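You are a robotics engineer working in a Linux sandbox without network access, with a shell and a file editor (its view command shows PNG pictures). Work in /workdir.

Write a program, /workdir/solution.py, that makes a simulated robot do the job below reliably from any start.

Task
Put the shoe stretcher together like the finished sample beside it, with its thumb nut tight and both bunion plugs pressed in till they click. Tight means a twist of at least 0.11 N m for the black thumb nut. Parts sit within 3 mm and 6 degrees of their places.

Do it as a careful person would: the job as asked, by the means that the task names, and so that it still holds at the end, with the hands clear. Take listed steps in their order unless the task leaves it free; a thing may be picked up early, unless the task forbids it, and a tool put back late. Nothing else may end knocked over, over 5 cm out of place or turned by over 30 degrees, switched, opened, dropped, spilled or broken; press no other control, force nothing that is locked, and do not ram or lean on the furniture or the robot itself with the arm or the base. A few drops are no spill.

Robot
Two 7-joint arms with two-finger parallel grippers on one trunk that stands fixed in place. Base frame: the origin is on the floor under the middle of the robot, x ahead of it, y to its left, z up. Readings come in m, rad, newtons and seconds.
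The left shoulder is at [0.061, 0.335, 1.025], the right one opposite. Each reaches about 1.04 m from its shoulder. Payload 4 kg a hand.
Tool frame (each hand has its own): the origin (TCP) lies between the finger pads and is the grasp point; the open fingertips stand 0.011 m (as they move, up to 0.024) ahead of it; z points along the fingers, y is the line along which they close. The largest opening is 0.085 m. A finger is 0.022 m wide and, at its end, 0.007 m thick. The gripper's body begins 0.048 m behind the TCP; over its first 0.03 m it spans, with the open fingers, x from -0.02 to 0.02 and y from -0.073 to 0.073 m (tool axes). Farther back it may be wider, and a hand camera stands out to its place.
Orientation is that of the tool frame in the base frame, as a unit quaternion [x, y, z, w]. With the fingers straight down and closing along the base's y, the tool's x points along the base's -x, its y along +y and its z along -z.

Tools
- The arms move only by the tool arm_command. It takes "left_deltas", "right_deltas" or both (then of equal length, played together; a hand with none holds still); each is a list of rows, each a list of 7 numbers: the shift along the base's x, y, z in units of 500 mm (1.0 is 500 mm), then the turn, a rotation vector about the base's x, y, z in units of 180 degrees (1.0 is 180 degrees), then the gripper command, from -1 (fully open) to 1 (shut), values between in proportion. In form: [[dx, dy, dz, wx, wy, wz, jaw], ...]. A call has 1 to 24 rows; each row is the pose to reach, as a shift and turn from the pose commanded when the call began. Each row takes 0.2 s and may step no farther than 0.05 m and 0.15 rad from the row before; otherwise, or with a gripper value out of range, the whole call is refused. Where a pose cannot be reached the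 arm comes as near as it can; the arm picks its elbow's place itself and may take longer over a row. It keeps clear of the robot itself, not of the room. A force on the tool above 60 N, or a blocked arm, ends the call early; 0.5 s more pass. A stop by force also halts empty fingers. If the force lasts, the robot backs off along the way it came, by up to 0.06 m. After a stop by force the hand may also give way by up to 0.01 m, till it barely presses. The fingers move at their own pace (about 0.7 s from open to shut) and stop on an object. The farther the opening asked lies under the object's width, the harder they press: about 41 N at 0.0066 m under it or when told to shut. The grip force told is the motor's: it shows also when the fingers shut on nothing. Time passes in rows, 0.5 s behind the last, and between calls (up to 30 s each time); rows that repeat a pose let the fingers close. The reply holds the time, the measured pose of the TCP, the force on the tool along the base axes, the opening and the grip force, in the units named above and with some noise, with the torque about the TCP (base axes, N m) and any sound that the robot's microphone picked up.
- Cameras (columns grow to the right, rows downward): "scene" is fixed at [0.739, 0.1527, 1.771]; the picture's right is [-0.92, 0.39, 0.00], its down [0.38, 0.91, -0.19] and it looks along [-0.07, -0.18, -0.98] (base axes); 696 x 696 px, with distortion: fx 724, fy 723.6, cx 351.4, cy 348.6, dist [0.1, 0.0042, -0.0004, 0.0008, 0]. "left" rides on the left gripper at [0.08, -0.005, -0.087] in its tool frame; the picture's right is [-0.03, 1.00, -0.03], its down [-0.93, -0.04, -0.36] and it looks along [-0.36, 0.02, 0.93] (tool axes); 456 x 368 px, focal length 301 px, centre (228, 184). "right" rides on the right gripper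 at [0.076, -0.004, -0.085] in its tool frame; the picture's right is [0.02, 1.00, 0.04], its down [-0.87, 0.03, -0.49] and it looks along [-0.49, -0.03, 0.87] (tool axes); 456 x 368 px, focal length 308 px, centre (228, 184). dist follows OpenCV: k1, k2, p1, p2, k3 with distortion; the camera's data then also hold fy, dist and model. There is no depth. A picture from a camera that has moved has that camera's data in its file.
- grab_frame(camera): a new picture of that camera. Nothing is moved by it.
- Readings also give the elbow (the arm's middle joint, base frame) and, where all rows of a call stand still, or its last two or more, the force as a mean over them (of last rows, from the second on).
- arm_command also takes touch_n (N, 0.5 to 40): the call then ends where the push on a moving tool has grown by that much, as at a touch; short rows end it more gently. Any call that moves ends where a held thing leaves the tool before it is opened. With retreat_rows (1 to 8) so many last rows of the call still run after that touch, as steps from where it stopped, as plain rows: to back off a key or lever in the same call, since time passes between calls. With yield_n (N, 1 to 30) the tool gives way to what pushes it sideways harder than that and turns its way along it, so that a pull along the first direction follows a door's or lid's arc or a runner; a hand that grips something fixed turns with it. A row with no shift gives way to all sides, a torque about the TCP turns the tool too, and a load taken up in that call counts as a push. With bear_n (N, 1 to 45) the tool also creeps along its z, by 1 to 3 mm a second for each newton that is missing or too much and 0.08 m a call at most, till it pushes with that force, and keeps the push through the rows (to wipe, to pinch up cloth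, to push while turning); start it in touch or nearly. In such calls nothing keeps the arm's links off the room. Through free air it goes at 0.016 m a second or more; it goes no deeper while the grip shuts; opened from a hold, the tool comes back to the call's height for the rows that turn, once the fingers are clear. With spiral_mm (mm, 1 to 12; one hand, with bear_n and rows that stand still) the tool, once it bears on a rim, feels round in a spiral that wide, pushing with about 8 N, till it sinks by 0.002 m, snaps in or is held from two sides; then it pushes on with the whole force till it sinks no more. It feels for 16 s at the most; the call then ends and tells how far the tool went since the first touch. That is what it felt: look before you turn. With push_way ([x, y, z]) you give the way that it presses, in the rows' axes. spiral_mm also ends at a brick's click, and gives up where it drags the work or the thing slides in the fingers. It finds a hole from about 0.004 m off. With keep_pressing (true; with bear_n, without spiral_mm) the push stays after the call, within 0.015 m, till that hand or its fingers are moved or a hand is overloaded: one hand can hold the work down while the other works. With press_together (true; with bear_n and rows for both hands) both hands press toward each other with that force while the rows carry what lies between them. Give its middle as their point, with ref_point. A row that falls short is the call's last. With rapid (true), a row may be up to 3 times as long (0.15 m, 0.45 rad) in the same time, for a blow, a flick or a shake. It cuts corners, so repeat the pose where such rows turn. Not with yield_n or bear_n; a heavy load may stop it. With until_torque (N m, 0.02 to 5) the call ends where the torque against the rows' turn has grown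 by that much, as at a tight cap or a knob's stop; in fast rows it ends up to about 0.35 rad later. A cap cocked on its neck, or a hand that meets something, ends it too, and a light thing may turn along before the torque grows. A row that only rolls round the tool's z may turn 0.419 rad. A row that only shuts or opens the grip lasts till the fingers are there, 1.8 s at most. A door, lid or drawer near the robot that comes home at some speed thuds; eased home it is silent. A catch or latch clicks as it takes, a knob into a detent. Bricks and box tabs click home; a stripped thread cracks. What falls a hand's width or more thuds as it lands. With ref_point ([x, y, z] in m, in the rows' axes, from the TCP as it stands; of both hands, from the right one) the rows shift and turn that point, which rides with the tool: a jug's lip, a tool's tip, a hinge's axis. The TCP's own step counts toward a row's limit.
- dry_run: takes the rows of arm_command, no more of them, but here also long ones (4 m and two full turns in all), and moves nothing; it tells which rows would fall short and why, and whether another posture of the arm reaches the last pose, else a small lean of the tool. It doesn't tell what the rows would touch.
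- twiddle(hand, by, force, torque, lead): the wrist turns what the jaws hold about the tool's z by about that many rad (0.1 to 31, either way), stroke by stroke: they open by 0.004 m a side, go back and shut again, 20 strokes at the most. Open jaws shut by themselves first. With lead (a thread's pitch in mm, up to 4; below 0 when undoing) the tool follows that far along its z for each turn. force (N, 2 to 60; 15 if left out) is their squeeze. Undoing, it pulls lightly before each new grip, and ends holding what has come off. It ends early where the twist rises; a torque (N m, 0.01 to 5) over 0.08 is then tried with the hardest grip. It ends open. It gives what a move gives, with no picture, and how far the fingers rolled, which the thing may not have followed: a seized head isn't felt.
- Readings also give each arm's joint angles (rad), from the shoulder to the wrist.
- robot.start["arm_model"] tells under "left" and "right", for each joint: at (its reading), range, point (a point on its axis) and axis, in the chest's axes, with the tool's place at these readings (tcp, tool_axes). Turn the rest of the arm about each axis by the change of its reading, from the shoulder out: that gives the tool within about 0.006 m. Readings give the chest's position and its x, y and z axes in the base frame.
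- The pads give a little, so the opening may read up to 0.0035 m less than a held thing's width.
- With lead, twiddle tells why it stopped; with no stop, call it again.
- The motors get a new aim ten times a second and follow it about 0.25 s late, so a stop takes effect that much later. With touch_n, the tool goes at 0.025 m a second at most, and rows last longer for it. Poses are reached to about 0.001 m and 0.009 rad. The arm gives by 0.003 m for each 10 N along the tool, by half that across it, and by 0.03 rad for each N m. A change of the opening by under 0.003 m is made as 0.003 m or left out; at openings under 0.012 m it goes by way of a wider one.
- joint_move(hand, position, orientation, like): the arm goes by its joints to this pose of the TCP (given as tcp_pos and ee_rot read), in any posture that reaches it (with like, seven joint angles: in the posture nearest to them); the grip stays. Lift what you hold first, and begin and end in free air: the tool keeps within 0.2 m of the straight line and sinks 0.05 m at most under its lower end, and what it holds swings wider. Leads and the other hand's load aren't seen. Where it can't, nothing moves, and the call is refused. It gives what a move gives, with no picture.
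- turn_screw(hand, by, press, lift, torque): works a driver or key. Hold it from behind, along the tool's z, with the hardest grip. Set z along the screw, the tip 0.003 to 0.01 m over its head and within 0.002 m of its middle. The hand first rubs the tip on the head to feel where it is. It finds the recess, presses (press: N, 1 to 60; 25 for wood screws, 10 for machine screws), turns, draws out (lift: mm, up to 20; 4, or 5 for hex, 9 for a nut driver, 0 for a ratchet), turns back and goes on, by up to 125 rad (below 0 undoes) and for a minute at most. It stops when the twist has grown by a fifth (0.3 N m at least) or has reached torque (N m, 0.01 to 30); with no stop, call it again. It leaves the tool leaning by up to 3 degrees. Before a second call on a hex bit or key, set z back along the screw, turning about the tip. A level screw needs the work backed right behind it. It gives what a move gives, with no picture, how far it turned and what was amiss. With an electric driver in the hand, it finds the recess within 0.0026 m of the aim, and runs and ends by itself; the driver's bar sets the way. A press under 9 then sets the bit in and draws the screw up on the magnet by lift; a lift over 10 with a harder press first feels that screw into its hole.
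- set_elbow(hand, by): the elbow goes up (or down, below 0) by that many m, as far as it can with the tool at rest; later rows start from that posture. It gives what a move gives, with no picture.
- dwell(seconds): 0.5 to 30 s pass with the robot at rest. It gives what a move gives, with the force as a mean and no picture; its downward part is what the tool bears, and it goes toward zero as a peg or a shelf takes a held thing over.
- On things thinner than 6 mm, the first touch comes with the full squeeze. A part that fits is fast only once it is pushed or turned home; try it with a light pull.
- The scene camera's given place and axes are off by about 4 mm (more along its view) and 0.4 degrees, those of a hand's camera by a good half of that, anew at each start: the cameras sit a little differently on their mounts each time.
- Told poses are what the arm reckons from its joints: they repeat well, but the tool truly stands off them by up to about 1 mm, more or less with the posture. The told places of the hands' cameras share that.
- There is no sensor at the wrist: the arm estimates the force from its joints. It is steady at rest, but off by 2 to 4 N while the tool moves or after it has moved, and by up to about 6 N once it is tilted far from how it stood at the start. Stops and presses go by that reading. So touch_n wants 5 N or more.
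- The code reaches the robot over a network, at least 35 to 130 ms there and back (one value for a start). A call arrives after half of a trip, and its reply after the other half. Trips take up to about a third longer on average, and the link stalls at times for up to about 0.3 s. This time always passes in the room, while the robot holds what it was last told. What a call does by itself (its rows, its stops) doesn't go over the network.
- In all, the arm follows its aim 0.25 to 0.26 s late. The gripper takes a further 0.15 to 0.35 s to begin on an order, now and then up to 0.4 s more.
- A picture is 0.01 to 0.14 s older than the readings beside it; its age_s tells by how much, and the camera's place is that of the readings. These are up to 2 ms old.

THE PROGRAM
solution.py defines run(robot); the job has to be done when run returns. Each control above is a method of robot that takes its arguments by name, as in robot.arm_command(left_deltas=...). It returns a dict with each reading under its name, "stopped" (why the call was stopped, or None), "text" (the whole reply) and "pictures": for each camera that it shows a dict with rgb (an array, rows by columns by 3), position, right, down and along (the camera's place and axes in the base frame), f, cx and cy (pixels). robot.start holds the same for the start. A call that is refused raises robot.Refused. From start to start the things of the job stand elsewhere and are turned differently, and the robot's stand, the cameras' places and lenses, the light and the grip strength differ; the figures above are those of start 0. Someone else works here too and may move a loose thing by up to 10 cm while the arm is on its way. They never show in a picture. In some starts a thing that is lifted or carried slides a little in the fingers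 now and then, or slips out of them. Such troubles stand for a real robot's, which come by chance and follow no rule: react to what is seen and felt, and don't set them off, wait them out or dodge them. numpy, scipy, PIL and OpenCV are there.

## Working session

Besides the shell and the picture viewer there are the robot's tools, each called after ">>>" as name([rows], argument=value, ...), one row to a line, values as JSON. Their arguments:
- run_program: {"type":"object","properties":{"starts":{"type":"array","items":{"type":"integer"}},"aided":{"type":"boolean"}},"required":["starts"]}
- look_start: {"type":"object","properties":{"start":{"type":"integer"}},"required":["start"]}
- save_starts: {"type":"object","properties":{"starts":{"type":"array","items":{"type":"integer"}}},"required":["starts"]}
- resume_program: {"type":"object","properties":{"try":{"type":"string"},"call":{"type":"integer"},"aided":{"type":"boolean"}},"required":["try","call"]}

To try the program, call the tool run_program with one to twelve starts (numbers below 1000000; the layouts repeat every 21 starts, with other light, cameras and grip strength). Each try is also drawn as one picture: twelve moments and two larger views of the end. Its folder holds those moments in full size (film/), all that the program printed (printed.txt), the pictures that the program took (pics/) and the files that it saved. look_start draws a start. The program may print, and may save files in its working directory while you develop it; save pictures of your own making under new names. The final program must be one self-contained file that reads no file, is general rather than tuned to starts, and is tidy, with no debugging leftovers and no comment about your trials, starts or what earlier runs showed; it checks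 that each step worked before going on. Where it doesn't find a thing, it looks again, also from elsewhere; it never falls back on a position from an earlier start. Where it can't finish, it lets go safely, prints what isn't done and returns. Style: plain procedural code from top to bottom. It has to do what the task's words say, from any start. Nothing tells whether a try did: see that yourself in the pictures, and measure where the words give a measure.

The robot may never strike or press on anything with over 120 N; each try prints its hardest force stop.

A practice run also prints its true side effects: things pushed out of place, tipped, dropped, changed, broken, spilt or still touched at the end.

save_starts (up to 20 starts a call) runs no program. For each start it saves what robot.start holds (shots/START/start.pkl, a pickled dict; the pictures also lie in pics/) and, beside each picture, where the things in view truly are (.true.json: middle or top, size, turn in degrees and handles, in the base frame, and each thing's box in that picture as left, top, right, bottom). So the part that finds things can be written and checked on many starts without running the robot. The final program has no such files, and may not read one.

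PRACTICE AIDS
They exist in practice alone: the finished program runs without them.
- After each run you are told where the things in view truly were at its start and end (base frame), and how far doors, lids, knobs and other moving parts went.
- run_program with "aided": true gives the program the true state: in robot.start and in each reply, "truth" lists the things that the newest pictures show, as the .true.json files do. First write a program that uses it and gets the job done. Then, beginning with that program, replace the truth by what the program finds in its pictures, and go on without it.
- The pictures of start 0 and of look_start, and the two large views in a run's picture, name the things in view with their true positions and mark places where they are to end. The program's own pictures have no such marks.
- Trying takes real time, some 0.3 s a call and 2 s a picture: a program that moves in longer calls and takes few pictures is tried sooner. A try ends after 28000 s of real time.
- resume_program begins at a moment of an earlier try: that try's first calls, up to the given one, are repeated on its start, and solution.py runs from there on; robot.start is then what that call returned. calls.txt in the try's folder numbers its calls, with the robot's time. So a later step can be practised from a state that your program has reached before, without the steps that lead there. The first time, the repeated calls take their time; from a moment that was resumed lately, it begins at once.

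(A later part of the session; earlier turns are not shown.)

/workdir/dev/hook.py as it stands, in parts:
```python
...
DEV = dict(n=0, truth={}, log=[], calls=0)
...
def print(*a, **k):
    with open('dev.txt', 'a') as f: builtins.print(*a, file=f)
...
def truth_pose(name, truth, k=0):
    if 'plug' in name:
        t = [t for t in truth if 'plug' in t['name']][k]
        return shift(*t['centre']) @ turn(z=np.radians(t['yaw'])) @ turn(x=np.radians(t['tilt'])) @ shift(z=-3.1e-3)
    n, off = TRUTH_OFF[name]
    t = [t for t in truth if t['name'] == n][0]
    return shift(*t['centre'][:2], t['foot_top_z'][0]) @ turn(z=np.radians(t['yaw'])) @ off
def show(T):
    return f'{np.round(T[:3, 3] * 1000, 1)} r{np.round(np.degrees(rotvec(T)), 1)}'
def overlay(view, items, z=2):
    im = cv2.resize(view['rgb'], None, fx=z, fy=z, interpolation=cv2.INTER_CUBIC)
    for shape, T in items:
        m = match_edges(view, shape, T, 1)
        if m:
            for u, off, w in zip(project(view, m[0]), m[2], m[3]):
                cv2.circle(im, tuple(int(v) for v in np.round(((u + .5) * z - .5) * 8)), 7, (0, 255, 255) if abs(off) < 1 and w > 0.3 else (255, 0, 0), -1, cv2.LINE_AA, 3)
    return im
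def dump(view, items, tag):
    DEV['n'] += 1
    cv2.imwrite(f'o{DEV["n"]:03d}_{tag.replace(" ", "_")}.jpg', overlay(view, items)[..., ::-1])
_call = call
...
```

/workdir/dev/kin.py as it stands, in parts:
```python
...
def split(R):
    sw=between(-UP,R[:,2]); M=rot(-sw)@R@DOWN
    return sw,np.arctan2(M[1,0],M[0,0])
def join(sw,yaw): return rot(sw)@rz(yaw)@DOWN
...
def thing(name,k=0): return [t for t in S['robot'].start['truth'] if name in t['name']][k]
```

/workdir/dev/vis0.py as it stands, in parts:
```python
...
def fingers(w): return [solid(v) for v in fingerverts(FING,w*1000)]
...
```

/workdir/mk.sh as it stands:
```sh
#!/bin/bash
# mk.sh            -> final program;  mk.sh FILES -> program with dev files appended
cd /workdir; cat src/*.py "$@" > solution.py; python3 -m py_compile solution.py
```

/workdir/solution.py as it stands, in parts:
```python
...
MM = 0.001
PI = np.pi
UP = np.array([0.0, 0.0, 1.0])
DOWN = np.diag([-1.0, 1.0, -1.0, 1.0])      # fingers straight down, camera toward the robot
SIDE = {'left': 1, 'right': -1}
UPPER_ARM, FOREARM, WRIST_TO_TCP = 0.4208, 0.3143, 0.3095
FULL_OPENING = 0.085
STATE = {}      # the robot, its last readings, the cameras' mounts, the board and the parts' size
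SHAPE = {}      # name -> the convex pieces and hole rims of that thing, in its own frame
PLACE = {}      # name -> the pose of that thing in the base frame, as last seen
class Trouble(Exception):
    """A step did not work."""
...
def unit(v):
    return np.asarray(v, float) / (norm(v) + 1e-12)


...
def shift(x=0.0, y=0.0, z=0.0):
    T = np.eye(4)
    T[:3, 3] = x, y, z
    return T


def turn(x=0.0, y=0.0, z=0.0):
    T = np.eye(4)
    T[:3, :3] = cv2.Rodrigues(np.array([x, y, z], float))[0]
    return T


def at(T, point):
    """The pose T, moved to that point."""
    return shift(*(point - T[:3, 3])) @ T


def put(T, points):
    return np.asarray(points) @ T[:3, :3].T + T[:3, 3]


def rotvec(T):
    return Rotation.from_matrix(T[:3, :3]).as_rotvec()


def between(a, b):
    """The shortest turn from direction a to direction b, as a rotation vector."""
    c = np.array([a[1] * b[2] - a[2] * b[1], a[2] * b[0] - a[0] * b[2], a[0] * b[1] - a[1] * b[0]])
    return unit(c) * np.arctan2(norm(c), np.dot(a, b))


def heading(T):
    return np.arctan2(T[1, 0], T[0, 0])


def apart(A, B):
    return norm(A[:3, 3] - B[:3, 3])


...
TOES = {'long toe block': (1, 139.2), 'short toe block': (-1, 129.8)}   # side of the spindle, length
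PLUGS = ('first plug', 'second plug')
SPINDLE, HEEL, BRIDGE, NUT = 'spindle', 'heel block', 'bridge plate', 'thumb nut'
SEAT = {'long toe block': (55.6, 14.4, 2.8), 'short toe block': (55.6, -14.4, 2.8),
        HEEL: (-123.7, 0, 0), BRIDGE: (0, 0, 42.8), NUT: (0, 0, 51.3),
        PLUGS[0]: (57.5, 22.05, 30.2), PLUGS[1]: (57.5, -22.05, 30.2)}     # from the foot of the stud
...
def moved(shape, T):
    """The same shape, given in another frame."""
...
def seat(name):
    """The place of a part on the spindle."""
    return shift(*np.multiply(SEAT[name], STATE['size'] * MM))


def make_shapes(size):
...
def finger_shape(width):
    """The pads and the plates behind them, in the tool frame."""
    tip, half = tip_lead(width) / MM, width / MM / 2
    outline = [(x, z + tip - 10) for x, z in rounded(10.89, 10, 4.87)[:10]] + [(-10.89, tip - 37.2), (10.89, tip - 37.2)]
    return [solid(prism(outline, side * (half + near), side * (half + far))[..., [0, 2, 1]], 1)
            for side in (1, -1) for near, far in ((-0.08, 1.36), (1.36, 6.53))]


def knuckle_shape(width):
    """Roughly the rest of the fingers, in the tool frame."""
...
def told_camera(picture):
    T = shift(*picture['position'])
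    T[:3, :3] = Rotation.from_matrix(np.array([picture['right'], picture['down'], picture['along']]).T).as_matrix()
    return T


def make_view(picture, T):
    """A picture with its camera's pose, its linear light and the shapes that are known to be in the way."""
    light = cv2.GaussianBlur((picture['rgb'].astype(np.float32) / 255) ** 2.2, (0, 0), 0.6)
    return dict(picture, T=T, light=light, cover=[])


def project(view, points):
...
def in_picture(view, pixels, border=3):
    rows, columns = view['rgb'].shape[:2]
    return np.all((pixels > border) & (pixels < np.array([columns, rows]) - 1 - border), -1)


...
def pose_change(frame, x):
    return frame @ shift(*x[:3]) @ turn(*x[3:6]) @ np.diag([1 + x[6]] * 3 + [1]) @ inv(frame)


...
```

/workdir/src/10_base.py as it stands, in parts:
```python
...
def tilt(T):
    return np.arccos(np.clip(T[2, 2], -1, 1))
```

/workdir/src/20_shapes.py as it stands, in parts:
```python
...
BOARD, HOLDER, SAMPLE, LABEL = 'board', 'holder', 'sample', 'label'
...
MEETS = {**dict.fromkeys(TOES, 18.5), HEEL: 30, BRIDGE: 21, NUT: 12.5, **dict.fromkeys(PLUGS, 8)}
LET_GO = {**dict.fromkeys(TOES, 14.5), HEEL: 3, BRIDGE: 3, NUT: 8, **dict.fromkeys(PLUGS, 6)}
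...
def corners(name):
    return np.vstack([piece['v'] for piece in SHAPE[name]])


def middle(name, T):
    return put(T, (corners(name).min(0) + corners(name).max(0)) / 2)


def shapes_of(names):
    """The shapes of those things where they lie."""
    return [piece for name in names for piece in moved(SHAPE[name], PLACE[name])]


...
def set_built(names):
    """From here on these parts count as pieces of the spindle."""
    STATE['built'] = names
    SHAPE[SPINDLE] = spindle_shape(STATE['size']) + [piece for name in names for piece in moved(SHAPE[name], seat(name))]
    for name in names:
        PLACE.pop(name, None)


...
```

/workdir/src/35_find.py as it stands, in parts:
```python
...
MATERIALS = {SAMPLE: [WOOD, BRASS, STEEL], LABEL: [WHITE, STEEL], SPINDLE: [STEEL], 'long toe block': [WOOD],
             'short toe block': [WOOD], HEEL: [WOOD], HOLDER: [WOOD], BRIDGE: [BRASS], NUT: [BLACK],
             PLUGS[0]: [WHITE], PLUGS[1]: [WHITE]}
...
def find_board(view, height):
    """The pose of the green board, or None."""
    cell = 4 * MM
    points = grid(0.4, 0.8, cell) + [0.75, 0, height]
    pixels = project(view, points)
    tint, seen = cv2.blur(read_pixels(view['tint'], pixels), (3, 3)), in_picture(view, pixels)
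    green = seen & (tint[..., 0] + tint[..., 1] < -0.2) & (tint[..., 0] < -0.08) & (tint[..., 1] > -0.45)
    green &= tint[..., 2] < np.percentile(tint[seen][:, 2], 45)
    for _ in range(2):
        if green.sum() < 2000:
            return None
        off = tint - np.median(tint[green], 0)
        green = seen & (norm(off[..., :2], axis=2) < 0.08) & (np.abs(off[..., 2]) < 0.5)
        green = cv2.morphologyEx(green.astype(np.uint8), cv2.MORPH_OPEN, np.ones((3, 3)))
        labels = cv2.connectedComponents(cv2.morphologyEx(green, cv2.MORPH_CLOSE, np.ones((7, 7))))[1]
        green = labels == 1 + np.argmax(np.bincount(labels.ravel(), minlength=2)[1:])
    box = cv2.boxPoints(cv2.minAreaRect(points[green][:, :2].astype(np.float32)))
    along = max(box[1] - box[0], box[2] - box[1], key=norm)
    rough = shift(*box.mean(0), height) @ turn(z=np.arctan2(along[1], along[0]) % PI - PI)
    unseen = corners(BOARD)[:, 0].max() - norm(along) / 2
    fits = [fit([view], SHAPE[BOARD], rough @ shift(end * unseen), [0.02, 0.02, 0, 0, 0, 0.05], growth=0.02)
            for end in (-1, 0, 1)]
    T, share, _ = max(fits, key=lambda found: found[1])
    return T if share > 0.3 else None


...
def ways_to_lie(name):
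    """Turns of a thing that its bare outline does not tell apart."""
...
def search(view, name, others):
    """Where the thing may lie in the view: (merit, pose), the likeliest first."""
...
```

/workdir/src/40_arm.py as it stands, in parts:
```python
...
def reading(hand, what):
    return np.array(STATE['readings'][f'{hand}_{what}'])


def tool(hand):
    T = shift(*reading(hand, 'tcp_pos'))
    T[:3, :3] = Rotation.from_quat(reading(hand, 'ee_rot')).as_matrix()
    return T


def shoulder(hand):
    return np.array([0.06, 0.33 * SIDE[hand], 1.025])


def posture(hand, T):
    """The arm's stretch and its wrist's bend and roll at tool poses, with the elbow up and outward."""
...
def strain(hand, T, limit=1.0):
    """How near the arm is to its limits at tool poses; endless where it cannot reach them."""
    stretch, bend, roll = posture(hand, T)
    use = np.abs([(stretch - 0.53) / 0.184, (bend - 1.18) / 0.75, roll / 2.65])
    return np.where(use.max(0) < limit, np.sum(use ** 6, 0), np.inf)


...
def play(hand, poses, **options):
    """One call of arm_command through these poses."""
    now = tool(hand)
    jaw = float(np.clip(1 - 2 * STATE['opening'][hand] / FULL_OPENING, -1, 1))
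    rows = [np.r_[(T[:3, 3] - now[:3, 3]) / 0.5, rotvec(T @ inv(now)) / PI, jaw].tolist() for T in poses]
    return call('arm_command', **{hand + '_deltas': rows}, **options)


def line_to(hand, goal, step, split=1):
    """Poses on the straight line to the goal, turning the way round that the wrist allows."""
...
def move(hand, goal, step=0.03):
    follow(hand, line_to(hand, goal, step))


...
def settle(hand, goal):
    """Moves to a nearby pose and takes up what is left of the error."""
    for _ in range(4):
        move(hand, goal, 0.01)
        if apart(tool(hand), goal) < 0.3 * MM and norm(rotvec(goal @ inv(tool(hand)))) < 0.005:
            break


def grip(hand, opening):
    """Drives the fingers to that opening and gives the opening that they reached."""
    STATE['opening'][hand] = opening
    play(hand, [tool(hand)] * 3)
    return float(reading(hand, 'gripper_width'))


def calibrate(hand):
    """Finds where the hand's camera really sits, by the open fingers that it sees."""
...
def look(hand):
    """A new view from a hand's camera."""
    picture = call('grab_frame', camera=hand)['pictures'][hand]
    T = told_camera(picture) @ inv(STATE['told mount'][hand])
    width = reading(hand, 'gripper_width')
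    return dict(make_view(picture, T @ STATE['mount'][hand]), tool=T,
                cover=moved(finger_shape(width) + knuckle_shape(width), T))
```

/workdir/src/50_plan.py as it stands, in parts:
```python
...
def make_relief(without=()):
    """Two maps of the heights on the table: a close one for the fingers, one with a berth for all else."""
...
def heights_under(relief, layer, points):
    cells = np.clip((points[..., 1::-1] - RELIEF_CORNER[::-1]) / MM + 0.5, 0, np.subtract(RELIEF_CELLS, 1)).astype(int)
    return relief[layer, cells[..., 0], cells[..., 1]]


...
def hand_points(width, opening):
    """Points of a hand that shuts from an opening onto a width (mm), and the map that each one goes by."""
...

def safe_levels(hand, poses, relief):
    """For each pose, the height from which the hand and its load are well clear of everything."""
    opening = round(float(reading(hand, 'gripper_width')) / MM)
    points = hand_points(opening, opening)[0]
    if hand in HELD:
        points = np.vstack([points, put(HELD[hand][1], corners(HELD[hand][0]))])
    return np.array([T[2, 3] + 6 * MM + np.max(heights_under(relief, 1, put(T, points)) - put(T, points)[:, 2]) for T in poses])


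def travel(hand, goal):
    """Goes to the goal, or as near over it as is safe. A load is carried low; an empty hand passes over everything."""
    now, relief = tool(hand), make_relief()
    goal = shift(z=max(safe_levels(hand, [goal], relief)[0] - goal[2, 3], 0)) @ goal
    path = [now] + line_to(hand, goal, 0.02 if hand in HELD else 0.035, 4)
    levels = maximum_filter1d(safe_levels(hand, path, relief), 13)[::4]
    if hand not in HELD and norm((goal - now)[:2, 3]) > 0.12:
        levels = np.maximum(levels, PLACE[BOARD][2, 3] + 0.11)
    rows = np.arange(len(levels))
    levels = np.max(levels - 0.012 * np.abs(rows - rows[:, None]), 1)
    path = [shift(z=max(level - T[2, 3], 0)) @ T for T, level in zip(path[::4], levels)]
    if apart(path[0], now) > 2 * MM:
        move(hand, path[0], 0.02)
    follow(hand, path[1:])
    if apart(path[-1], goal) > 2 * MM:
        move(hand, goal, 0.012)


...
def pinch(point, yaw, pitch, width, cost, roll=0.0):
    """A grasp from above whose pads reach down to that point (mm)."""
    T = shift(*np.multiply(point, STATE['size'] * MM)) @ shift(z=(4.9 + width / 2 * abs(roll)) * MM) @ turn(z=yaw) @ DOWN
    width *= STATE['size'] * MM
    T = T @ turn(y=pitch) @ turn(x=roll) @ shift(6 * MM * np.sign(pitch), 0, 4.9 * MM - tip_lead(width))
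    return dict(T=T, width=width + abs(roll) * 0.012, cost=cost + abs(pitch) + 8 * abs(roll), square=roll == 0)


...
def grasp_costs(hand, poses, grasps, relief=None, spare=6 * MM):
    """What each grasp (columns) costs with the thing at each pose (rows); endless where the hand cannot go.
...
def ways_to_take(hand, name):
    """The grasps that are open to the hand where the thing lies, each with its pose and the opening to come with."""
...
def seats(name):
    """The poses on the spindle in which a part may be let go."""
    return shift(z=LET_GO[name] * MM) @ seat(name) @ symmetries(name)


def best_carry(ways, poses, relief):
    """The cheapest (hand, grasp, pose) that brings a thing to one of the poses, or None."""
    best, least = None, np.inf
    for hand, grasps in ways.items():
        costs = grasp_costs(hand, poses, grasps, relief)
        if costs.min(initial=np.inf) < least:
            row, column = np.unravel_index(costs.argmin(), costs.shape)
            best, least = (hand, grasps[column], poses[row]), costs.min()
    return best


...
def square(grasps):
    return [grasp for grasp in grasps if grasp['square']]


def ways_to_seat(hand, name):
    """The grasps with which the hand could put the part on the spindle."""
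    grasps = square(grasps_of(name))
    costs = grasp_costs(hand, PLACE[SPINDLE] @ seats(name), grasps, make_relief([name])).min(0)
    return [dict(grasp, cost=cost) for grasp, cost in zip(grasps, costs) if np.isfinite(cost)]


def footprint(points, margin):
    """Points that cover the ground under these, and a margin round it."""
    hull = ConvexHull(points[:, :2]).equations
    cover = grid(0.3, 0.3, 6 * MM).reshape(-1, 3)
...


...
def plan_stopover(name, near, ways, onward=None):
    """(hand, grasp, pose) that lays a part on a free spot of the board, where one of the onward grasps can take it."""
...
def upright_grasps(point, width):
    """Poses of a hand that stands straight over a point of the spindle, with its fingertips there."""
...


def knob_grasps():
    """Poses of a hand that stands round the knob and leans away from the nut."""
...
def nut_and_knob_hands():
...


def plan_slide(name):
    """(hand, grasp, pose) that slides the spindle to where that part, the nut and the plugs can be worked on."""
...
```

```bash
cd /workdir && cat > src/60_look.py <<'E'
# ---------------------------------------------------------------- looking at things

ROUGH_HEIGHT = 0.73     # a table's height, as a first guess for the board's
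PARKED_JOINTS = [0.0, 0.35, -0.65, 1.7, 0.25, 1.2, 2.3]
LEAST_MERIT = {SPINDLE: 0.4, **dict.fromkeys(TOES, 0.62), **dict.fromkeys(PLUGS, 0.33)}


def park(hand):
    """Takes the hand out of the work and out of the scene camera's way."""
    goal = shift(0.38, 0.45 * SIDE[hand], 0.98) @ DOWN
    if apart(tool(hand), goal) > 0.02:
        try:
            travel(hand, goal) if BOARD in PLACE else move(hand, goal)
        except Trouble:
            play(hand, line_to(hand, shift(z=np.clip(0.95 - tool(hand)[2, 3], 0, 0.2)) @ tool(hand), 0.02))
    if apart(tool(hand), goal) > 0.02 or np.abs(reading(hand, 'joint angles') - PARKED_JOINTS).max() > 0.8:
        call('joint_move', hand=hand, position=goal[:3, 3].tolist(), orientation=[0, 1, 0, 0], like=PARKED_JOINTS)


def free_way_for(hand):
    park('left' if hand == 'right' else 'right')


def nearer_hand(point):
    """Gives the hand that is nearer to the point, open and with the other one out of its way."""
    hand = min(SIDE, key=lambda hand: norm(point - shoulder(hand)) + 0.15 * norm(point - tool(hand)[:3, 3]))
    free_way_for(hand)
    open_wide(hand)
    return hand


def open_wide(hand):
    if STATE['opening'][hand] < FULL_OPENING:
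        now = tool(hand)
        rise = safe_levels(hand, [now], make_relief(), FULL_OPENING)[0] - now[2, 3]
        if rise > 0:
            move(hand, shift(z=rise) @ now, 0.015)
        grip(hand, FULL_OPENING)


def vantage(hand, point, distance, views=()):
    """A pose in which the hand's camera faces the point, from another side than in the views so far."""
    mount = STATE['mount'][hand]
    aim = put(mount, unit([0, -0.15, 1]) * distance)
    poses = np.array([shift(*point) @ turn(z=yaw) @ DOWN @ turn(y=pitch) @ shift(*-aim)
                      for yaw in np.arange(18) * PI / 9 for pitch in (-0.45, -0.1, 0.3, 0.6, 0.9)])
    eyes = (poses @ mount)[:, :3, 3]
    costs = strain(hand, poses) + [0.2 * norm(rotvec(T @ inv(tool(hand)))) for T in poses]
    costs += 40 * np.maximum(safe_levels(hand, poses, make_relief()) - poses[:, 2, 3], 0)
    for view in views:
        costs += 2 * np.exp(-2 * np.sum((unit(eyes - point) - unit(view['T'][:3, 3] - point)) ** 2, 1))
    if not np.isfinite(costs.min()):
        raise Trouble('the place is out of sight')
    return poses[costs.argmin()]


def views_round(hand, pose, spread):
    """Views from both sides of a pose and, last, from the pose itself or from as near over it as is safe."""
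    views = []
    nearer = np.sign(pose[:3, 1] @ (tool(hand) - pose)[:3, 3] + 1e-9)
    for side in (nearer, -nearer, 0):
        if side == 0 or np.isfinite(strain(hand, shift(z=0.02) @ pose @ shift(y=side * spread), 1.04)):
            travel(hand, pose @ shift(y=side * spread))
            views.append(look(hand))
    return views


def scene_view():
    picture = call('grab_frame', camera='scene')['pictures']['scene']
    return make_view(picture, STATE['scene error'] @ told_camera(picture))


def besides(name):
    """The shapes of what else stands on the board; a plug may stand on the holder."""
    return shapes_of(set(PLACE) - {name, BOARD} - ({HOLDER} if name in PLUGS else set()))


def covered(views, shape):
    return [dict(view, cover=view['cover'] + shape) for view in views]


def in_sight(view, name, T):
    return in_picture(view, project(view, put(T, corners(name)))).mean()


def forget_moved(view):
    """Drops the places at which the view no longer shows the thing."""
    for name in set(PLACE) - {BOARD, *PLUGS}:
        T, share, _ = fit(covered([view], besides(name)), SHAPE[name], PLACE[name], [3 * MM, 3 * MM, 0, 0, 0, 0.03], (3, 2, 1, 1))
        if in_sight(view, name, T) > 0.6 and (share < 0.45 or apart(T, PLACE[name]) > 8 * MM):
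            STATE['last seen'][name] = PLACE.pop(name)


def note_missing(view, wanted):
    """Looks in the view for every thing whose place is not known."""
    for name in MATERIALS:
        if name in PLACE or name in STATE['built'] or name in PLUGS and name not in wanted and SAMPLE not in PLACE:
            continue
        for merit, T in search(view, name, besides(name)):
            fresh = all(norm(middle(name, T)[:2] - point[:2]) > 0.015 for point in STATE['not at'].get(name, []))
            if merit > LEAST_MERIT.get(name, 0.5) and fresh and name not in PLACE:
                PLACE[name] = T
                STATE['measured'].discard(name)


def find(*wanted):
    """Brings the things' places up to date, and searches the table with the hands' cameras for wanted ones."""
    for hand in SIDE:
        park(hand)
    view = scene_view()
    forget_moved(view)
    note_missing(view, wanted)
    spots = list(put(PLACE[BOARD], [(x, y, 0) for y in (0.07, -0.12) for x in (-0.2, -0.33, 0, 0.17, 0.33)]))
    spots.sort(key=lambda spot: bool(in_picture(view, project(view, spot), 90)))
    spots[:0] = [middle(name, STATE['last seen'][name]) for name in wanted if name not in PLACE and name in STATE['last seen']]
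    for spot in spots:
        missing = [name for name in wanted if name not in PLACE]
        if not missing:
            return
        hand = nearer_hand(spot)
        travel(hand, vantage(hand, spot, 0.26 if set(missing) <= set(PLUGS) else 0.36))
        note_missing(look(hand), wanted)
    STATE['not at'].clear()


def measure(views, name, starts):
    """The pose of a thing by close views, the share of its edges that they bear out, and the factor on its size."""
    views, lean = covered(views, besides(name)), 0 if name == SPINDLE else 0.15
    fits = [fit(views, SHAPE[name], T, [5 * MM] * 3 + [lean, lean, 0.15], (8, 5, 3, 2, 1.5, 1, 1), shift(*middle(name, T)),
                STATE['size doubt']) for T in starts]
    T, share, growth = max(fits, key=lambda found: found[1])
    if 0 < tilt(T) < 0.05:
        level = pose_change(shift(*middle(name, T)), np.r_[0, 0, 0, between(T[:3, 2], UP), 0]) @ T
        return fit(views, SHAPE[name], level, [3 * MM] * 3 + [0, 0, 0.05], (1.5, 1, 1), growth=STATE['size doubt'])
    return T, share, growth


def other_ways(name, T):
    """Poses in which a small thing would take up the same room."""
    if name in TOES or name == SPINDLE:
        return [T]
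    return [T] + [shift(*(middle(name, T) - middle(name, way))) @ way for way in turn(z=heading(T)) @ np.array(ways_to_lie(name))]


def inspect(name):
    """Measures a thing, and what lies round it, from close by. Gives the factor on its size."""
    point = middle(name, PLACE[name])
    hand = nearer_hand(point)
    views = views_round(hand, vantage(hand, point, 0.15 + 0.3 * np.ptp(corners(name), axis=0).max()), 0.045)
    T, share, growth = measure(views, name, other_ways(name, PLACE[name]))
    if share < 0.8:
        found = [start for _, rough in search(views[-1], name, besides(name))[:2] for start in other_ways(name, rough)]
        T, share, growth = measure(views, name, [T] + found)
    if share < (0.7 if name in TOES else 0.56):
        STATE['last seen'][name] = PLACE.pop(name)
        STATE['not at'].setdefault(name, []).append(point)
        raise Trouble(f'the {name} is not where it seemed to be')
    if name in PLUGS or name == NUT:
        T = shift(*T[:3, 3]) @ turn(z=np.arctan2(T[1, 2], T[0, 2])) @ turn(y=tilt(T))
    PLACE[name] = T
    STATE['measured'].add(name)
    for other in set(PLACE) - {name, SPINDLE, *PLUGS}:
        if other == BOARD or in_sight(views[-1], other, PLACE[other]) > 0.4:
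            T, share, _ = fit(covered(views, besides(other)), SHAPE[other], PLACE[other],
                              [3 * MM, 3 * MM, 0, 0, 0, 0.003 if other == BOARD else 0.05])
            if share > 0.6:
                PLACE[other] = T
    return growth


def size_up():
    """Finds the board and all on it, the cameras' true places, the board's height and the parts' size."""
    STATE.update({'size doubt': 0.025, 'scene error': np.eye(4)})
    PLACE.clear()
    make_shapes(1.0)
    for hand in SIDE:
        park(hand)
    PLACE[BOARD] = find_board(scene_view(), ROUGH_HEIGHT)
    for hand in sorted(set(SIDE) - set(STATE['mount'])):
        free_way_for(hand)
        move(hand, shift(0.62, PLACE[BOARD][1, 3] / 2 + 0.2 * SIDE[hand], 0.9) @ DOWN)
        calibrate(hand)
    find(SPINDLE)
    need(SPINDLE)
    make_shapes(inspect(SPINDLE))
    STATE['size doubt'] = 0.0
    spindle = PLACE[SPINDLE]
    for hand in SIDE:
        park(hand)
    view = scene_view()
    PLACE.clear()
    PLACE[BOARD] = find_board(view, spindle[2, 3])
    starts = [shift(x, y) @ spindle for x, y in itertools.product((-0.01, 0, 0.01), repeat=2)]
    seen, share, _ = max((fit([view], SHAPE[SPINDLE], T, [0.01, 0.01, 0, 0, 0, 0.004]) for T in starts), key=lambda found: found[1])
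    if share < 0.5:
        raise Trouble('the spindle has been moved')
    STATE['scene error'] = spindle @ inv(seen)
    PLACE.update({BOARD: STATE['scene error'] @ PLACE[BOARD], SPINDLE: spindle})
    find(SAMPLE, LABEL, HOLDER)


def need(*names):
    for name in names:
        if name not in PLACE:
            raise Trouble(f'the {name} is nowhere to be seen')


def sight_spindle(views, leeway=(3 * MM, 3 * MM, 1.5 * MM, 0, 0, 0.03)):
    """Brings the spindle's place up to date from close views."""
    T, share, _ = fit(covered(views, besides(SPINDLE)), SHAPE[SPINDLE], PLACE[SPINDLE], leeway, (8, 5, 3, 2, 1.5, 1, 1))
    if share < 0.5:
        STATE['last seen'][SPINDLE] = PLACE.pop(SPINDLE)
        raise Trouble('the spindle has been moved')
    PLACE[SPINDLE] = T


def off_seat(name):
    """Looks from three sides at a part that was put on the spindle, and gives its pose as seen from its seat."""
    set_built([part for part in STATE['built'] if part != name])
    PLACE.setdefault(name, PLACE[SPINDLE] @ seat(name))
    point, views = middle(name, PLACE[name]), []
    hand = nearer_hand(point)
    for _ in range(3):
        travel(hand, vantage(hand, point, 0.135 + 0.4 * np.ptp(corners(name), axis=0).max(), views))
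        views.append(look(hand))
    sight_spindle(views)
    home = PLACE[SPINDLE] @ seat(name)
    shape = SHAPE[name][:1] if name in PLUGS else SHAPE[name]
    starts = [shift(z=z * MM) @ home @ turn(z=a) for z in np.linspace(0, MEETS[name], 4) for a in (0, 0.3, -0.3)[:1 + 2 * (name == BRIDGE)]]
    fits = [fit(covered(views, besides(name)), shape, T, [3 * MM] * 3 + [0.1] * 3) for T in starts]
    PLACE[name], share, _ = max(fits, key=lambda found: found[1])
    if share < 0.5:
        STATE['last seen'][name] = PLACE.pop(name)
        raise Trouble(f'the {name} is not on the spindle')
    return inv(home) @ PLACE[name]


E
cat > src/70_work.py <<'E'
# ---------------------------------------------------------------- handling parts

def take(hand, name, grasp):
    """Shuts the hand on a thing where it lies."""
    free_way_for(hand)
    open_wide(hand)
    views = views_round(hand, shift(z=0.035) @ grasp['pose'] @ grasp['T'], 0.03)
    T, share, _ = fit(covered(views, besides(name)), SHAPE[name], grasp['pose'], [2 * MM] * 3 + [0, 0, 0.03])
    last_share = fit(covered(views[-1:], besides(name)), SHAPE[name], T, [MM, MM, 0, 0, 0, 0], (1.5, 1))[1]
    if min(share, last_share + 0.1) < 0.5 or apart(T, grasp['pose']) > 5 * MM:
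        raise Trouble(f'the {name} has been moved')
    goal = T @ grasp['T']
    grip(hand, grasp['opening'])
    settle(hand, shift(z=(tool(hand) - goal)[2, 3]) @ goal)
    if lower(hand, goal, 8):
        if apart(tool(hand), goal) > 3 * MM:
            raise Trouble(f'something is in the way at the {name}')
        move(hand, shift(z=MM) @ tool(hand))
    hold = inv(tool(hand)) @ T
    width = grip(hand, max(grasp['width'] - 0.014, 0))
    if abs(width - grasp['width']) > (4 if grasp['square'] else 9) * MM:
        raise Trouble(f'the fingers missed the {name}')
    HELD[hand] = name, shift(y=(inv(grasp['T']) - hold)[1, 3]) @ hold
    STATE['last seen'][name] = PLACE.pop(name)


def check_hold(hand, view):
    """Sees how the part really lies in the fingers."""
    name, hold = HELD[hand]
    view = dict(view, cover=view['fingers'])
    pads = view['tool'] @ shift(z=0.015)
    leeway = [MM, MM, MM, 0.02, 0.03, 0.02]
    T, share, _ = fit([view], SHAPE[name], view['tool'] @ hold, leeway, frame=pads)
    if share < 0.85:
        for x, z, pitch in itertools.product((-3 * MM, 3 * MM), (-2 * MM, 4 * MM), (-0.15, 0, 0.15)):
            start = pose_change(pads, np.array([x, 0, z, 0, pitch, 0, 0])) @ view['tool'] @ hold
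            other, better, _ = fit([view], SHAPE[name], start, np.multiply(leeway, [3, 1, 3, 1, 4, 1]), frame=pads)
            if better - 0.08 > share:
                T, share = other, better - 0.08
    if share < 0.4:
        raise Trouble(f'the {name} has slipped in the fingers')
    HELD[hand] = name, inv(view['tool']) @ T


def let_go(hand):
    """Opens the fingers a little and draws them up."""
    if hand in HELD:
        name, hold = HELD.pop(hand)
        PLACE[name] = tool(hand) @ hold
    grip(hand, min(reading(hand, 'gripper_width') + 6.5 * MM, FULL_OPENING))
    move(hand, shift(z=0.025) @ tool(hand), 0.005)


def lay_down(hand, pose):
    """Carries the held part to a free spot and sets it down there."""
    goal = pose @ inv(HELD[hand][1])
    travel(hand, goal)
    if lower(hand, shift(z=-3 * MM) @ goal, 6):
        move(hand, shift(z=0.5 * MM) @ tool(hand))
    let_go(hand)


def put_on(hand, target):
    """Lowers the held part toward that pose on the spindle till it is engaged, and lets it go."""
    name = HELD[hand][0]
    over = shift(z=(MEETS[name] + 4) * MM)
    check_hold(hand, look(hand))
    views = views_round(hand, over @ PLACE[SPINDLE] @ target @ inv(HELD[hand][1]), 0.025)
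    check_hold(hand, views[-1])
    sight_spindle(views)
    goal = over @ PLACE[SPINDLE] @ target @ inv(HELD[hand][1])
    move(hand, shift(z=(tool(hand) - goal)[2, 3]) @ goal)
    if lower(hand, goal, 10):
        raise Trouble(f'something is in the way of the {name}')
    for x, y in ((0, 0), (0, 0), (1, 0), (-1, 0), (0, 1), (0, -1)):
        view = look(hand)
        check_hold(hand, view)
        sight_spindle([view], [2 * MM, 2 * MM, 0, 0, 0, 0.005])
        goal = PLACE[SPINDLE] @ shift(0.7 * MM * x, 0.7 * MM * y) @ target @ inv(HELD[hand][1])
        settle(hand, shift(z=-2 * MM) @ over @ goal)
        lower(hand, shift(z=-(12 if name in PLUGS else 3) * MM) @ goal, 12 if name in PLUGS else 7)
        if (tool(hand) - goal)[2, 3] < (LET_GO[name] + 1) * MM:
            let_go(hand)
            return
        move(hand, over @ goal, 0.005)
    raise Trouble(f'the {name} does not go on')


def slide_spindle(name):
    """Slides the spindle over the board to where that part can be worked on."""
    plan = plan_slide(name)
    if not plan:
        raise Trouble(f'there is no room to fit the {name}')
    hand, grasp, pose = plan
    take(hand, SPINDLE, grasp)
    goal = pose @ inv(HELD[hand][1])
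    lower(hand, shift(z=(tool(hand) - goal)[2, 3]) @ goal, 14)
    let_go(hand)
    STATE['measured'].discard(SPINDLE)


def bring(name):
    """Takes a loose part one step on: onto the spindle if it can be done, else to where it can."""
    inspect(name)
    ways = {hand: ways_to_take(hand, name) for hand in SIDE}
    home = PLACE[SPINDLE] @ seat(name)
    room = heights_under(make_relief([name, SPINDLE]), 0, put(home, footprint(corners(name), 4 * MM))).max() < home[2, 3] + 2 * MM
    direct = room and best_carry({hand: square(ways[hand]) for hand in SIDE}, PLACE[SPINDLE] @ seats(name), make_relief([name]))
    carry = direct or room and plan_stopover(name, PLACE[name], ways, {hand: ways_to_seat(hand, name) for hand in SIDE})
    if not carry:
        slide_spindle(name)
        return
    hand, grasp, pose = carry
    target = shift(z=-LET_GO[name] * MM) @ inv(PLACE[SPINDLE]) @ pose
    take(hand, name, grasp)
    move(hand, shift(z=0.02) @ tool(hand), 0.005)
    if direct:
        put_on(hand, target)
    else:
        lay_down(hand, pose)


def stand_over(name, hands, point, width):
    """Brings a hand upright over a point of the spindle (mm). Gives it and its pose with the fingertips on that point."""
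    plan = best_carry(dict.fromkeys(hands, upright_grasps(point, width)), [shift(z=8 * MM) @ PLACE[SPINDLE]], make_relief([name]))
    if not plan:
        slide_spindle(name)
        raise Trouble(f'the {name} was out of reach')
    return plan[:2]


def give(hand, force):
    """How far the arm's joints let the tool shift and turn under that force on the fingertips."""
    T = tool(hand)
    joints = np.array([shoulder(hand), reading(hand, 'elbow'), put(T, [0, 0, -WRIST_TO_TCP])])
    turns = np.cross(put(T, [0, 0, 0.02]) - joints, force) / np.array([[1000], [1000], [400]])
    return np.cross(turns, T[:3, 3] - joints).sum(0), turns.sum(0)


def press(hand, force, depth):
    """Pushes straight down, step by step, till something snaps or that force or depth is reached; then eases off."""
    start, rest, pushed, snapped = tool(hand), reading(hand, 'ft_force'), np.zeros(6), False
    for _ in range(30):
        now = tool(hand)
        step, twist = give(hand, -4 * UP)
        goal = at(turn(*twist) @ start, np.r_[start[:2, 3], now[2, 3]] + step)
        pushed += np.r_[(goal - now)[:3, 3], rotvec(goal @ inv(now))]
        reply = play(hand, line_to(hand, goal, 1.5 * MM) + [goal] * 2)
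        snapped = 'heard: snap' in reply['text'] or 'heard: click' in reply['text']
        if reply['stopped']:
            return snapped
        if snapped or (reading(hand, 'ft_force') - rest)[2] > force or (start - tool(hand))[2, 3] > depth:
            break
    now = tool(hand)
    eased = at(turn(*-pushed[3:]) @ now, (2 * now - start)[:3, 3] - pushed[:3])
    play(hand, line_to(hand, eased, 5 * MM) + [eased] * 2)
    return snapped


def press_home(name, error):
    """Presses a part that stands proud down with the shut fingertips; tells whether it clicked."""
    top = (0, 0, 13.7) if name in PLUGS else (0, 0, 49.6) if name == HEEL else (0, 8 * TOES[name][0], 31)
    hand, grasp = stand_over(name, SIDE, np.add(SEAT[name], top), 0)
    free_way_for(hand)
    open_wide(hand)
    sight_spindle(views_round(hand, shift(z=error[2, 3] + 0.03) @ PLACE[SPINDLE] @ grasp['T'], 0.03))
    goal = shift(z=error[2, 3] + 2 * MM) @ PLACE[SPINDLE] @ grasp['T']
    grip(hand, 0)
    settle(hand, goal)
    snapped = press(hand, 48 if name in PLUGS else 25, error[2, 3] + 6 * MM)
    move(hand, shift(z=0.02) @ goal, 0.006)
    return snapped


def straighten(name, error):
    """Pinches a plug that leans in its hole upright."""
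    yaw = np.arctan2(error[1, 2], error[0, 2]) + PI / 2
    point = np.add(SEAT[name], (0, 0, max(error[2, 3] / MM + 1, 5)))
    grasps = [pinch(point, yaw + half + aside, 0, 15.5, 3 * abs(aside)) for half in (0, PI) for aside in (0, 0.3, -0.3, 0.6, -0.6)]
    plan = best_carry(dict.fromkeys(SIDE, grasps), [PLACE[SPINDLE]], make_relief([name]))
    if plan:
        hand, grasp, _ = plan
        free_way_for(hand)
        open_wide(hand)
        sight_spindle(views_round(hand, shift(z=0.03) @ PLACE[SPINDLE] @ grasp['T'], 0.03))
        grip(hand, grasp['width'] + 9 * MM)
        settle(hand, shift(z=0.016) @ PLACE[SPINDLE] @ grasp['T'])
        lower(hand, PLACE[SPINDLE] @ grasp['T'], 6)
        grip(hand, grasp['width'] - 4 * MM)
        let_go(hand)


def refresh(*names):
    """Makes sure of the places of the spindle and of those parts."""
    find(SPINDLE, *names)
    need(SPINDLE, *names)
    if SPINDLE not in STATE['measured']:
        inspect(SPINDLE)


def over_seat(name):
    return SPINDLE in PLACE and name in PLACE and norm((PLACE[name] - PLACE[SPINDLE] @ seat(name))[:2, 3]) < 6 * MM


def fit_part(name):
    """Does what is next to get a part onto its seat; tells whether it sits there."""
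    if not over_seat(name):
        refresh(name)
        bring(name)
    if not over_seat(name):
        return False
    error = off_seat(name)
    if name in PLUGS and over_seat(name) and error[2, 3] > 1.5 * MM:
        if tilt(error) > 0.055:
            straighten(name, error)
            error = off_seat(name)
        if over_seat(name) and tilt(error) < 0.09:
            press_home(name, error)
            error = off_seat(name)
    elif (name in TOES or name == HEEL) and over_seat(name) and 1.5 * MM < error[2, 3] < 0.016:
        press_home(name, error)
        error = off_seat(name)
    if sits(name, error, LET_GO[NUT] * MM if name == NUT else 0):
        set_built(STATE['built'] + [name])
        return True
    if over_seat(name) and name not in PLUGS:
        bring(name)
    return False


def sits(name, error, play_room=0.0):
    angle = tilt(error) if name in PLUGS + (NUT,) else norm(rotvec(error))
    return norm(error[:2, 3]) < 2.5 * MM and error[2, 3] < 1.5 * MM + play_room and angle < 0.1


def tighten_nut():
    """Runs the nut down and tightens it, while the other hand keeps the spindle from turning along."""
    refresh()
    hand, helper = nut_and_knob_hands()
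    cage = best_carry({helper: knob_grasps()}, [PLACE[SPINDLE]], make_relief([SPINDLE]), 0.014)
    if not cage:
        slide_spindle(NUT)
        return False
    grasp = stand_over(NUT, [hand], np.add(SEAT[NUT], (0, 0, 2)), 24.7)[1]
    proud = max(off_seat(NUT)[2, 3], 0)
    set_built(STATE['built'] + [NUT])
    free_way_for(helper)
    open_wide(helper)
    sight_spindle(views_round(helper, shift(z=0.05) @ PLACE[SPINDLE] @ cage[1]['T'], 0.03), [2 * MM] * 3 + [0, 0, 0.005])
    grip(helper, cage[1]['width'] + 0.012)
    move(helper, shift(z=0.05) @ PLACE[SPINDLE] @ cage[1]['T'])
    if lower(helper, PLACE[SPINDLE] @ cage[1]['T'], 8):
        raise Trouble('something is in the way at the knob')
    grip(helper, cage[1]['width'] + 1.5 * MM)
    open_wide(hand)
    sight_spindle(views_round(hand, shift(z=proud + 0.03) @ PLACE[SPINDLE] @ grasp['T'], 0.025))
    goal = shift(z=proud) @ PLACE[SPINDLE] @ grasp['T']
    grip(hand, grasp['width'] + 0.011)
    settle(hand, shift(z=0.015) @ goal)
    if lower(hand, goal, 8):
        raise Trouble('something is in the way at the nut')
    for _ in range(4):
        if 'stopped' in call('twiddle', hand=hand, by=31, lead=1.0, torque=0.3)['text']:
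            break
    grip(hand, 0)
    rest, twist = reading(hand, 'ft_torque')[2], 0.0
    for _ in range(6):
        play(hand, [tool(hand) @ turn(z=0.025 * k) for k in (1, 2, 3)])
        twist = reading(hand, 'ft_torque')[2] - rest
        if twist > 0.38:
            break
    let_go(hand)
    let_go(helper)
    error = off_seat(NUT)
    set_built(STATE['built'] + [NUT])
    return twist > 0.28 and sits(NUT, error)


# ---------------------------------------------------------------- the job

def recover():
    """Sets down what the hands still hold, and takes them out of the work."""
    for hand in sorted(SIDE, key=lambda hand: -tool(hand)[2, 3]):
        if hand in HELD and reading(hand, 'gripper_width') < STATE['opening'][hand] + 3 * MM:
            name, hold = HELD.pop(hand)
            STATE['last seen'][name] = tool(hand) @ hold
        try:
            if hand in HELD and HELD[hand][0] != SPINDLE:
                name, hold = HELD[hand]
                grasp = dict(T=inv(hold), width=float(reading(hand, 'gripper_width')), cost=0)
                carry = plan_stopover(name, STATE['last seen'][name], {hand: [grasp]})
                lay_down(hand, carry[2] if carry else STATE['last seen'][name])
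        except Trouble:
            lower(hand, shift(z=PLACE[BOARD][2, 3] - tool(hand)[2, 3]) @ tool(hand), 6)
        if hand in HELD or reading(hand, 'finger_force') > 5:
            let_go(hand)
        park(hand)


def do_step(step):
    """Works at one step of the job till it is done; tells whether it is."""
    for _ in range(9):
        try:
            if step == 'survey':
                size_up()
                return True
            if tighten_nut() if step == 'tightening' else fit_part(step):
                return True
        except Trouble as trouble:
            print(f'{step}: {trouble}')
            try:
                recover()
            except Trouble as trouble:
                print(f'{step}: {trouble}')
    return False


def run(robot):
    STATE.update({'robot': robot, 'readings': dict(robot.start), 'opening': dict.fromkeys(SIDE, FULL_OPENING), 'mount': {},
                  'told mount': {}, 'built': [], 'measured': set(), 'last seen': {}, 'not at': {}})
    HELD.clear()
    steps = ['survey', *TOES, HEEL, BRIDGE, NUT, 'tightening', *PLUGS]
    while steps and do_step(steps[0]):
        steps.pop(0)
    recover()
    print('Not done: ' + ', '.join(steps) if steps else 'The shoe stretcher is put together.')
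E
python3 - <<'E'
s=open('/workdir/src/50_plan.py').read()
s=s.replace('''def safe_levels(hand, poses, relief):
    """For each pose, the height from which the hand and its load are well clear of everything."""
    opening = round(float(reading(hand, 'gripper_width')) / MM)
    points = hand_points(opening, opening)[0]
''','''def safe_levels(hand, poses, relief, opening=0.0):
    """For each pose, the height from which the hand, also opened that far, and its load are well clear of everything."""
    width = float(reading(hand, 'gripper_width'))
    points = hand_points(round(width / MM), round(max(width, opening) / MM))[0]
''')
s=s.replace("if hand not in HELD and norm((goal - now)[:2, 3]) > 0.12:","if (hand not in HELD or SPINDLE not in PLACE) and norm((goal - now)[:2, 3]) > 0.1:")
s=s.replace("def best_carry(ways, poses, relief):","def best_carry(ways, poses, relief, spare=6 * MM):").replace("""        costs = grasp_costs(hand, poses, grasps, relief)
        if costs.min(initial""","""        costs = grasp_costs(hand, poses, grasps, relief, spare)
        if costs.min(initial""")
open('/workdir/src/50_plan.py','w').write(s)
s=open('/workdir/src/35_find.py').read()
s=s.replace('''    """The pose of the green board, or None."""''','''    """The pose of the green board, taken to lie at that height."""''')
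s=s.replace("""        if green.sum() < 2000:
            return None""","""        if green.sum() < 2000:
            raise Trouble('the board is not to be seen')""")
s=s.replace("""    T, share, _ = max(fits, key=lambda found: found[1])
    return T if share > 0.3 else None""","""    return max(fits, key=lambda found: found[1])[0]""")
open('/workdir/src/35_find.py','w').write(s)
s=open('/workdir/src/40_arm.py').read()
s=s.replace("""    return dict(make_view(picture, T @ STATE['mount'][hand]), tool=T,
                cover=moved(finger_shape(width) + knuckle_shape(width), T))
""","""    fingers = moved(finger_shape(width) + knuckle_shape(width), T)
    load = moved(SHAPE[HELD[hand][0]], T @ HELD[hand][1]) if hand in HELD else []
    return dict(make_view(picture, T @ STATE['mount'][hand]), tool=T, fingers=fingers, cover=fingers + load)
""")
open('/workdir/src/40_arm.py','w').write(s)
E
cat > dev/trace.py <<'E'

# ================= tracing
import traceback
DEV.update(depth=0, fits=[], t0=time.time())
def brief(a):
    if isinstance(a, np.ndarray) and a.shape == (4, 4): return show(a)
    if isinstance(a, (str, bool, np.bool_, int)) or a is None: return str(a)
    if isinstance(a, (float, np.floating)): return f'{a:.4g}'
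    if isinstance(a, tuple): return '(' + ', '.join(brief(x) for x in a[:4]) + ')'
    if isinstance(a, dict) and 'width' in a: return f"G<{show(a['T'])} c{a['cost']:.1f} o{a.get('opening', 0) * 1000:.0f}>"
    return '.'
_fit = fit
def fit(views, shape, start, *a, **k):
    r = _fit(views, shape, start, *a, **k); DEV['fits'].append((views, shape, start, r)); del DEV['fits'][:-400]
    return r
def truth_note(name, T):
    try:
        Ts = [truth_pose(name, DEV['truth'], k) for k in range(sum('plug' in t['name'] for t in DEV['truth']) if name in PLUGS else 1)]
        X = min(Ts, key=lambda X: apart(X, T)); return ' vs truth ' + str(np.round((middle(name, T) - middle(name, X)) * 1000, 1))
    except Exception: return ''
def traced(fn, quiet=False):
    f = globals()[fn]
    def g(*a, **k):
        head = ' ' * DEV['depth'] + f'{fn}({", ".join(x for x in map(brief, a) if x != ".")})'
        if not quiet: print(f'{head} #{DEV["calls"]} t={STATE.get("readings", {}).get("clock")} real={time.time() - DEV["t0"]:.0f}')
        DEV['depth'] += 1; DEV['fits'] = []; before = dict(PLACE); held = dict(HELD)
        if fn in ('fit_part', 'tighten_nut'):
            pickle.dump(({k: v for k, v in STATE.items() if k not in ('robot', 'readings')}, PLACE, HELD), open(f'state{DEV["calls"]:04d}.pkl', 'wb'))
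        r = 'RAISED'
        try:
            r = f(*a, **k); return r
        finally:
            DEV['depth'] -= 1; fits = DEV['fits']; note = ''
            if fn in ('measure', 'off_seat', 'check_hold', 'sight_spindle', 'take') and fits:
                if fn == 'off_seat': fits = fits[1:] or fits
                views, shape, start, (T, share, gr) = fits[0] if fn == 'take' else max(fits, key=lambda x: x[3][1])
                if fn == 'check_hold': views, shape, start, (_, share, gr) = fits[0]; T = views[0]['tool'] @ HELD[a[0]][1]
                note = f' share {share:.2f} moved {show(inv(start) @ T)}' + truth_note(SPINDLE if fn == 'sight_spindle' else HELD[a[0]][0] if fn == 'check_hold' else [x for x in a if isinstance(x, str)][-1], T)
                DEV['n'] += 1; note += f' o{DEV["n"]:03d}'
                cv2.imwrite(f'o{DEV["n"]:03d}_{fn}.jpg', np.hstack([overlay(v, [(shape, T)]) for v in (views if fn in ('off_seat',) else views[-1:])])[..., ::-1], [1, 80])
            if fn in ('find', 'forget_moved', 'note_missing'):
                note = ''.join(f' -{n}' for n in before if n not in PLACE) + ''.join(f' +{n} {np.round(PLACE[n][:2, 3] * 1000)}' for n in PLACE if n not in before and fn != 'find')
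            if note or r is not None: print(f'{head if quiet else " " * DEV["depth"] + fn} -> {brief(r)}{note}')
    globals()[fn] = g
for fn in 'size_up fit_part tighten_nut inspect take put_on lay_down slide_spindle press_home straighten off_seat recover'.split(): traced(fn)
for fn in 'measure check_hold sight_spindle forget_moved note_missing plan_slide plan_stopover press'.split(): traced(fn, True)
_lower = lower
def lower(hand, goal, force):
    f0 = reading(hand, 'ft_force'); r = _lower(hand, goal, force)
    print(' ' * DEV['depth'] + f'lower {force}N -> {r} left {np.round((tool(hand) - goal)[:3, 3] * 1000, 1)} dF {np.round(reading(hand, "ft_force") - f0, 1)} #{DEV["calls"]}')
    return r
_follow = follow
def follow(hand, poses):
    try: return _follow(hand, poses)
    except Trouble:
        print('  FOLLOW', hand, 'at', show(tool(hand)), np.round(posture(hand, tool(hand)), 2), 'goal', show(poses[-1]), np.round(posture(hand, poses[-1]), 2), reading(hand, 'joint angles')); raise
def call(control, **a):
    r = _call(control, **a); DEV['calls'] += 1
    if r.get('truth'): DEV['truth'] = r['truth']
    if control in ('twiddle', 'joint_move') or 'heard' in r['text'] or (r.get('stopped') and 'touch_n' not in a):
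        h = a.get('hand') or ('left' if 'left_deltas' in a else 'right')
        print(f'   #{DEV["calls"]} {control} {h} {show(tool(h))} F{reading(h, "ft_force")} M{reading(h, "ft_torque")} q{reading(h, "joint angles")}', [l[:150] for l in r['text'].split('\n') if not l.startswith(('left', 'right', 'chest', 'clock'))])
    if control == 'arm_command':
        d = a.get('right_deltas') or a.get('left_deltas')
        if len(d) == 3 and abs(d[2][5] * PI + .075) < .002: print('   stroke', reading('right', 'ft_torque')[2], reading('left', 'ft_force'))
    return r
_run = run
def run(robot):
    try: _run(robot)
    except Exception: print(traceback.format_exc())
    print('END calls', DEV['calls'], 'clock', STATE['readings']['clock'], 'real', round(time.time() - DEV['t0']))
    lines = open('dev.txt').read().split('\n')
    builtins.print('\n'.join(l[:110] for l in lines if l.startswith(('Not done', 'The shoe', 'END', 'Traceback')) or l.split(':')[0] in ['survey', 'tightening', *SEAT]))
E
./mk.sh dev/hook.py dev/trace.py; wc solution.py
```

```text
 1642 10634 79167 solution.py
```

>>> run_program(starts=[15], aided=true)

```text
start 15: the program ran to its end; ended at 1298 s after 908 calls; force stops 0; side effects: none; picture: runs/019_start15/film.png
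truly, at the start (base frame, m): stretcher spindle middle [0.672, 0.044, 0.772], turned -96.0 degrees; long toe block middle [0.684, -0.265, 0.761], turned 148.0 degrees; short toe block middle [0.569, -0.243, 0.761], turned 45.0 degrees; brass bridge plate middle [0.586, 0.136, 0.745], turned -36.0 degrees; heel block middle [0.672, 0.295, 0.765], turned 164.0 degrees; black thumb nut middle [0.516, 0.027, 0.748], turned 94.0 degrees; white bunion plug middle [0.522, -0.132, 0.749], turned 72.0 degrees; white bunion plug middle [0.635, -0.162, 0.749], turned -73.0 degrees; stretcher work board middle [0.67, 0.014, 0.74], turned -94.0 degrees
truly, at the end (base frame, m): stretcher spindle middle [0.673, 0.043, 0.772], turned -96.0 degrees; long toe block middle [0.686, -0.069, 0.765], turned -96.0 degrees; short toe block middle [0.639, -0.06, 0.765], turned -96.0 degrees; brass bridge plate middle [0.668, -0.018, 0.788], turned -96.0 degrees; heel block middle [0.68, 0.104, 0.765], turned -96.0 degrees; black thumb nut middle [0.667, -0.017, 0.804], turned -6.0 degrees; white bunion plug middle [0.52, -0.125, 0.749], turned 107.0 degrees; white bunion plug middle [0.64, -0.167, 0.749], turned -40.0 degrees
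truly, parts that move: white left trainer tongue turns from 0 (shut) to 150 (open) degrees: 130.6 at the start, 130.6 to 130.6 on the way, 130.6 at the end
long toe block: the spindle has been moved
long toe block: the spindle has been moved
long toe block: the spindle has been moved
long toe block: the spindle has been moved
long toe block: the spindle has been moved
long toe block: the spindle has been moved
long toe block: the spindle has been moved
long toe block: the spindle has been moved
bridge plate: the bridge plate has been moved
tightening: the spindle has been moved
tightening: the spindle has been moved
tightening: the spindle has been moved
tightening: the spindle has been moved
tightening: the spindle has been moved
tightening: the spindle has been moved
tightening: the spindle has been moved
tightening: the spindle has been moved
tightening: the spindle has been moved
Not done: tightening, first plug, second plug
END calls 908 clock 1298.0 real 1343
```

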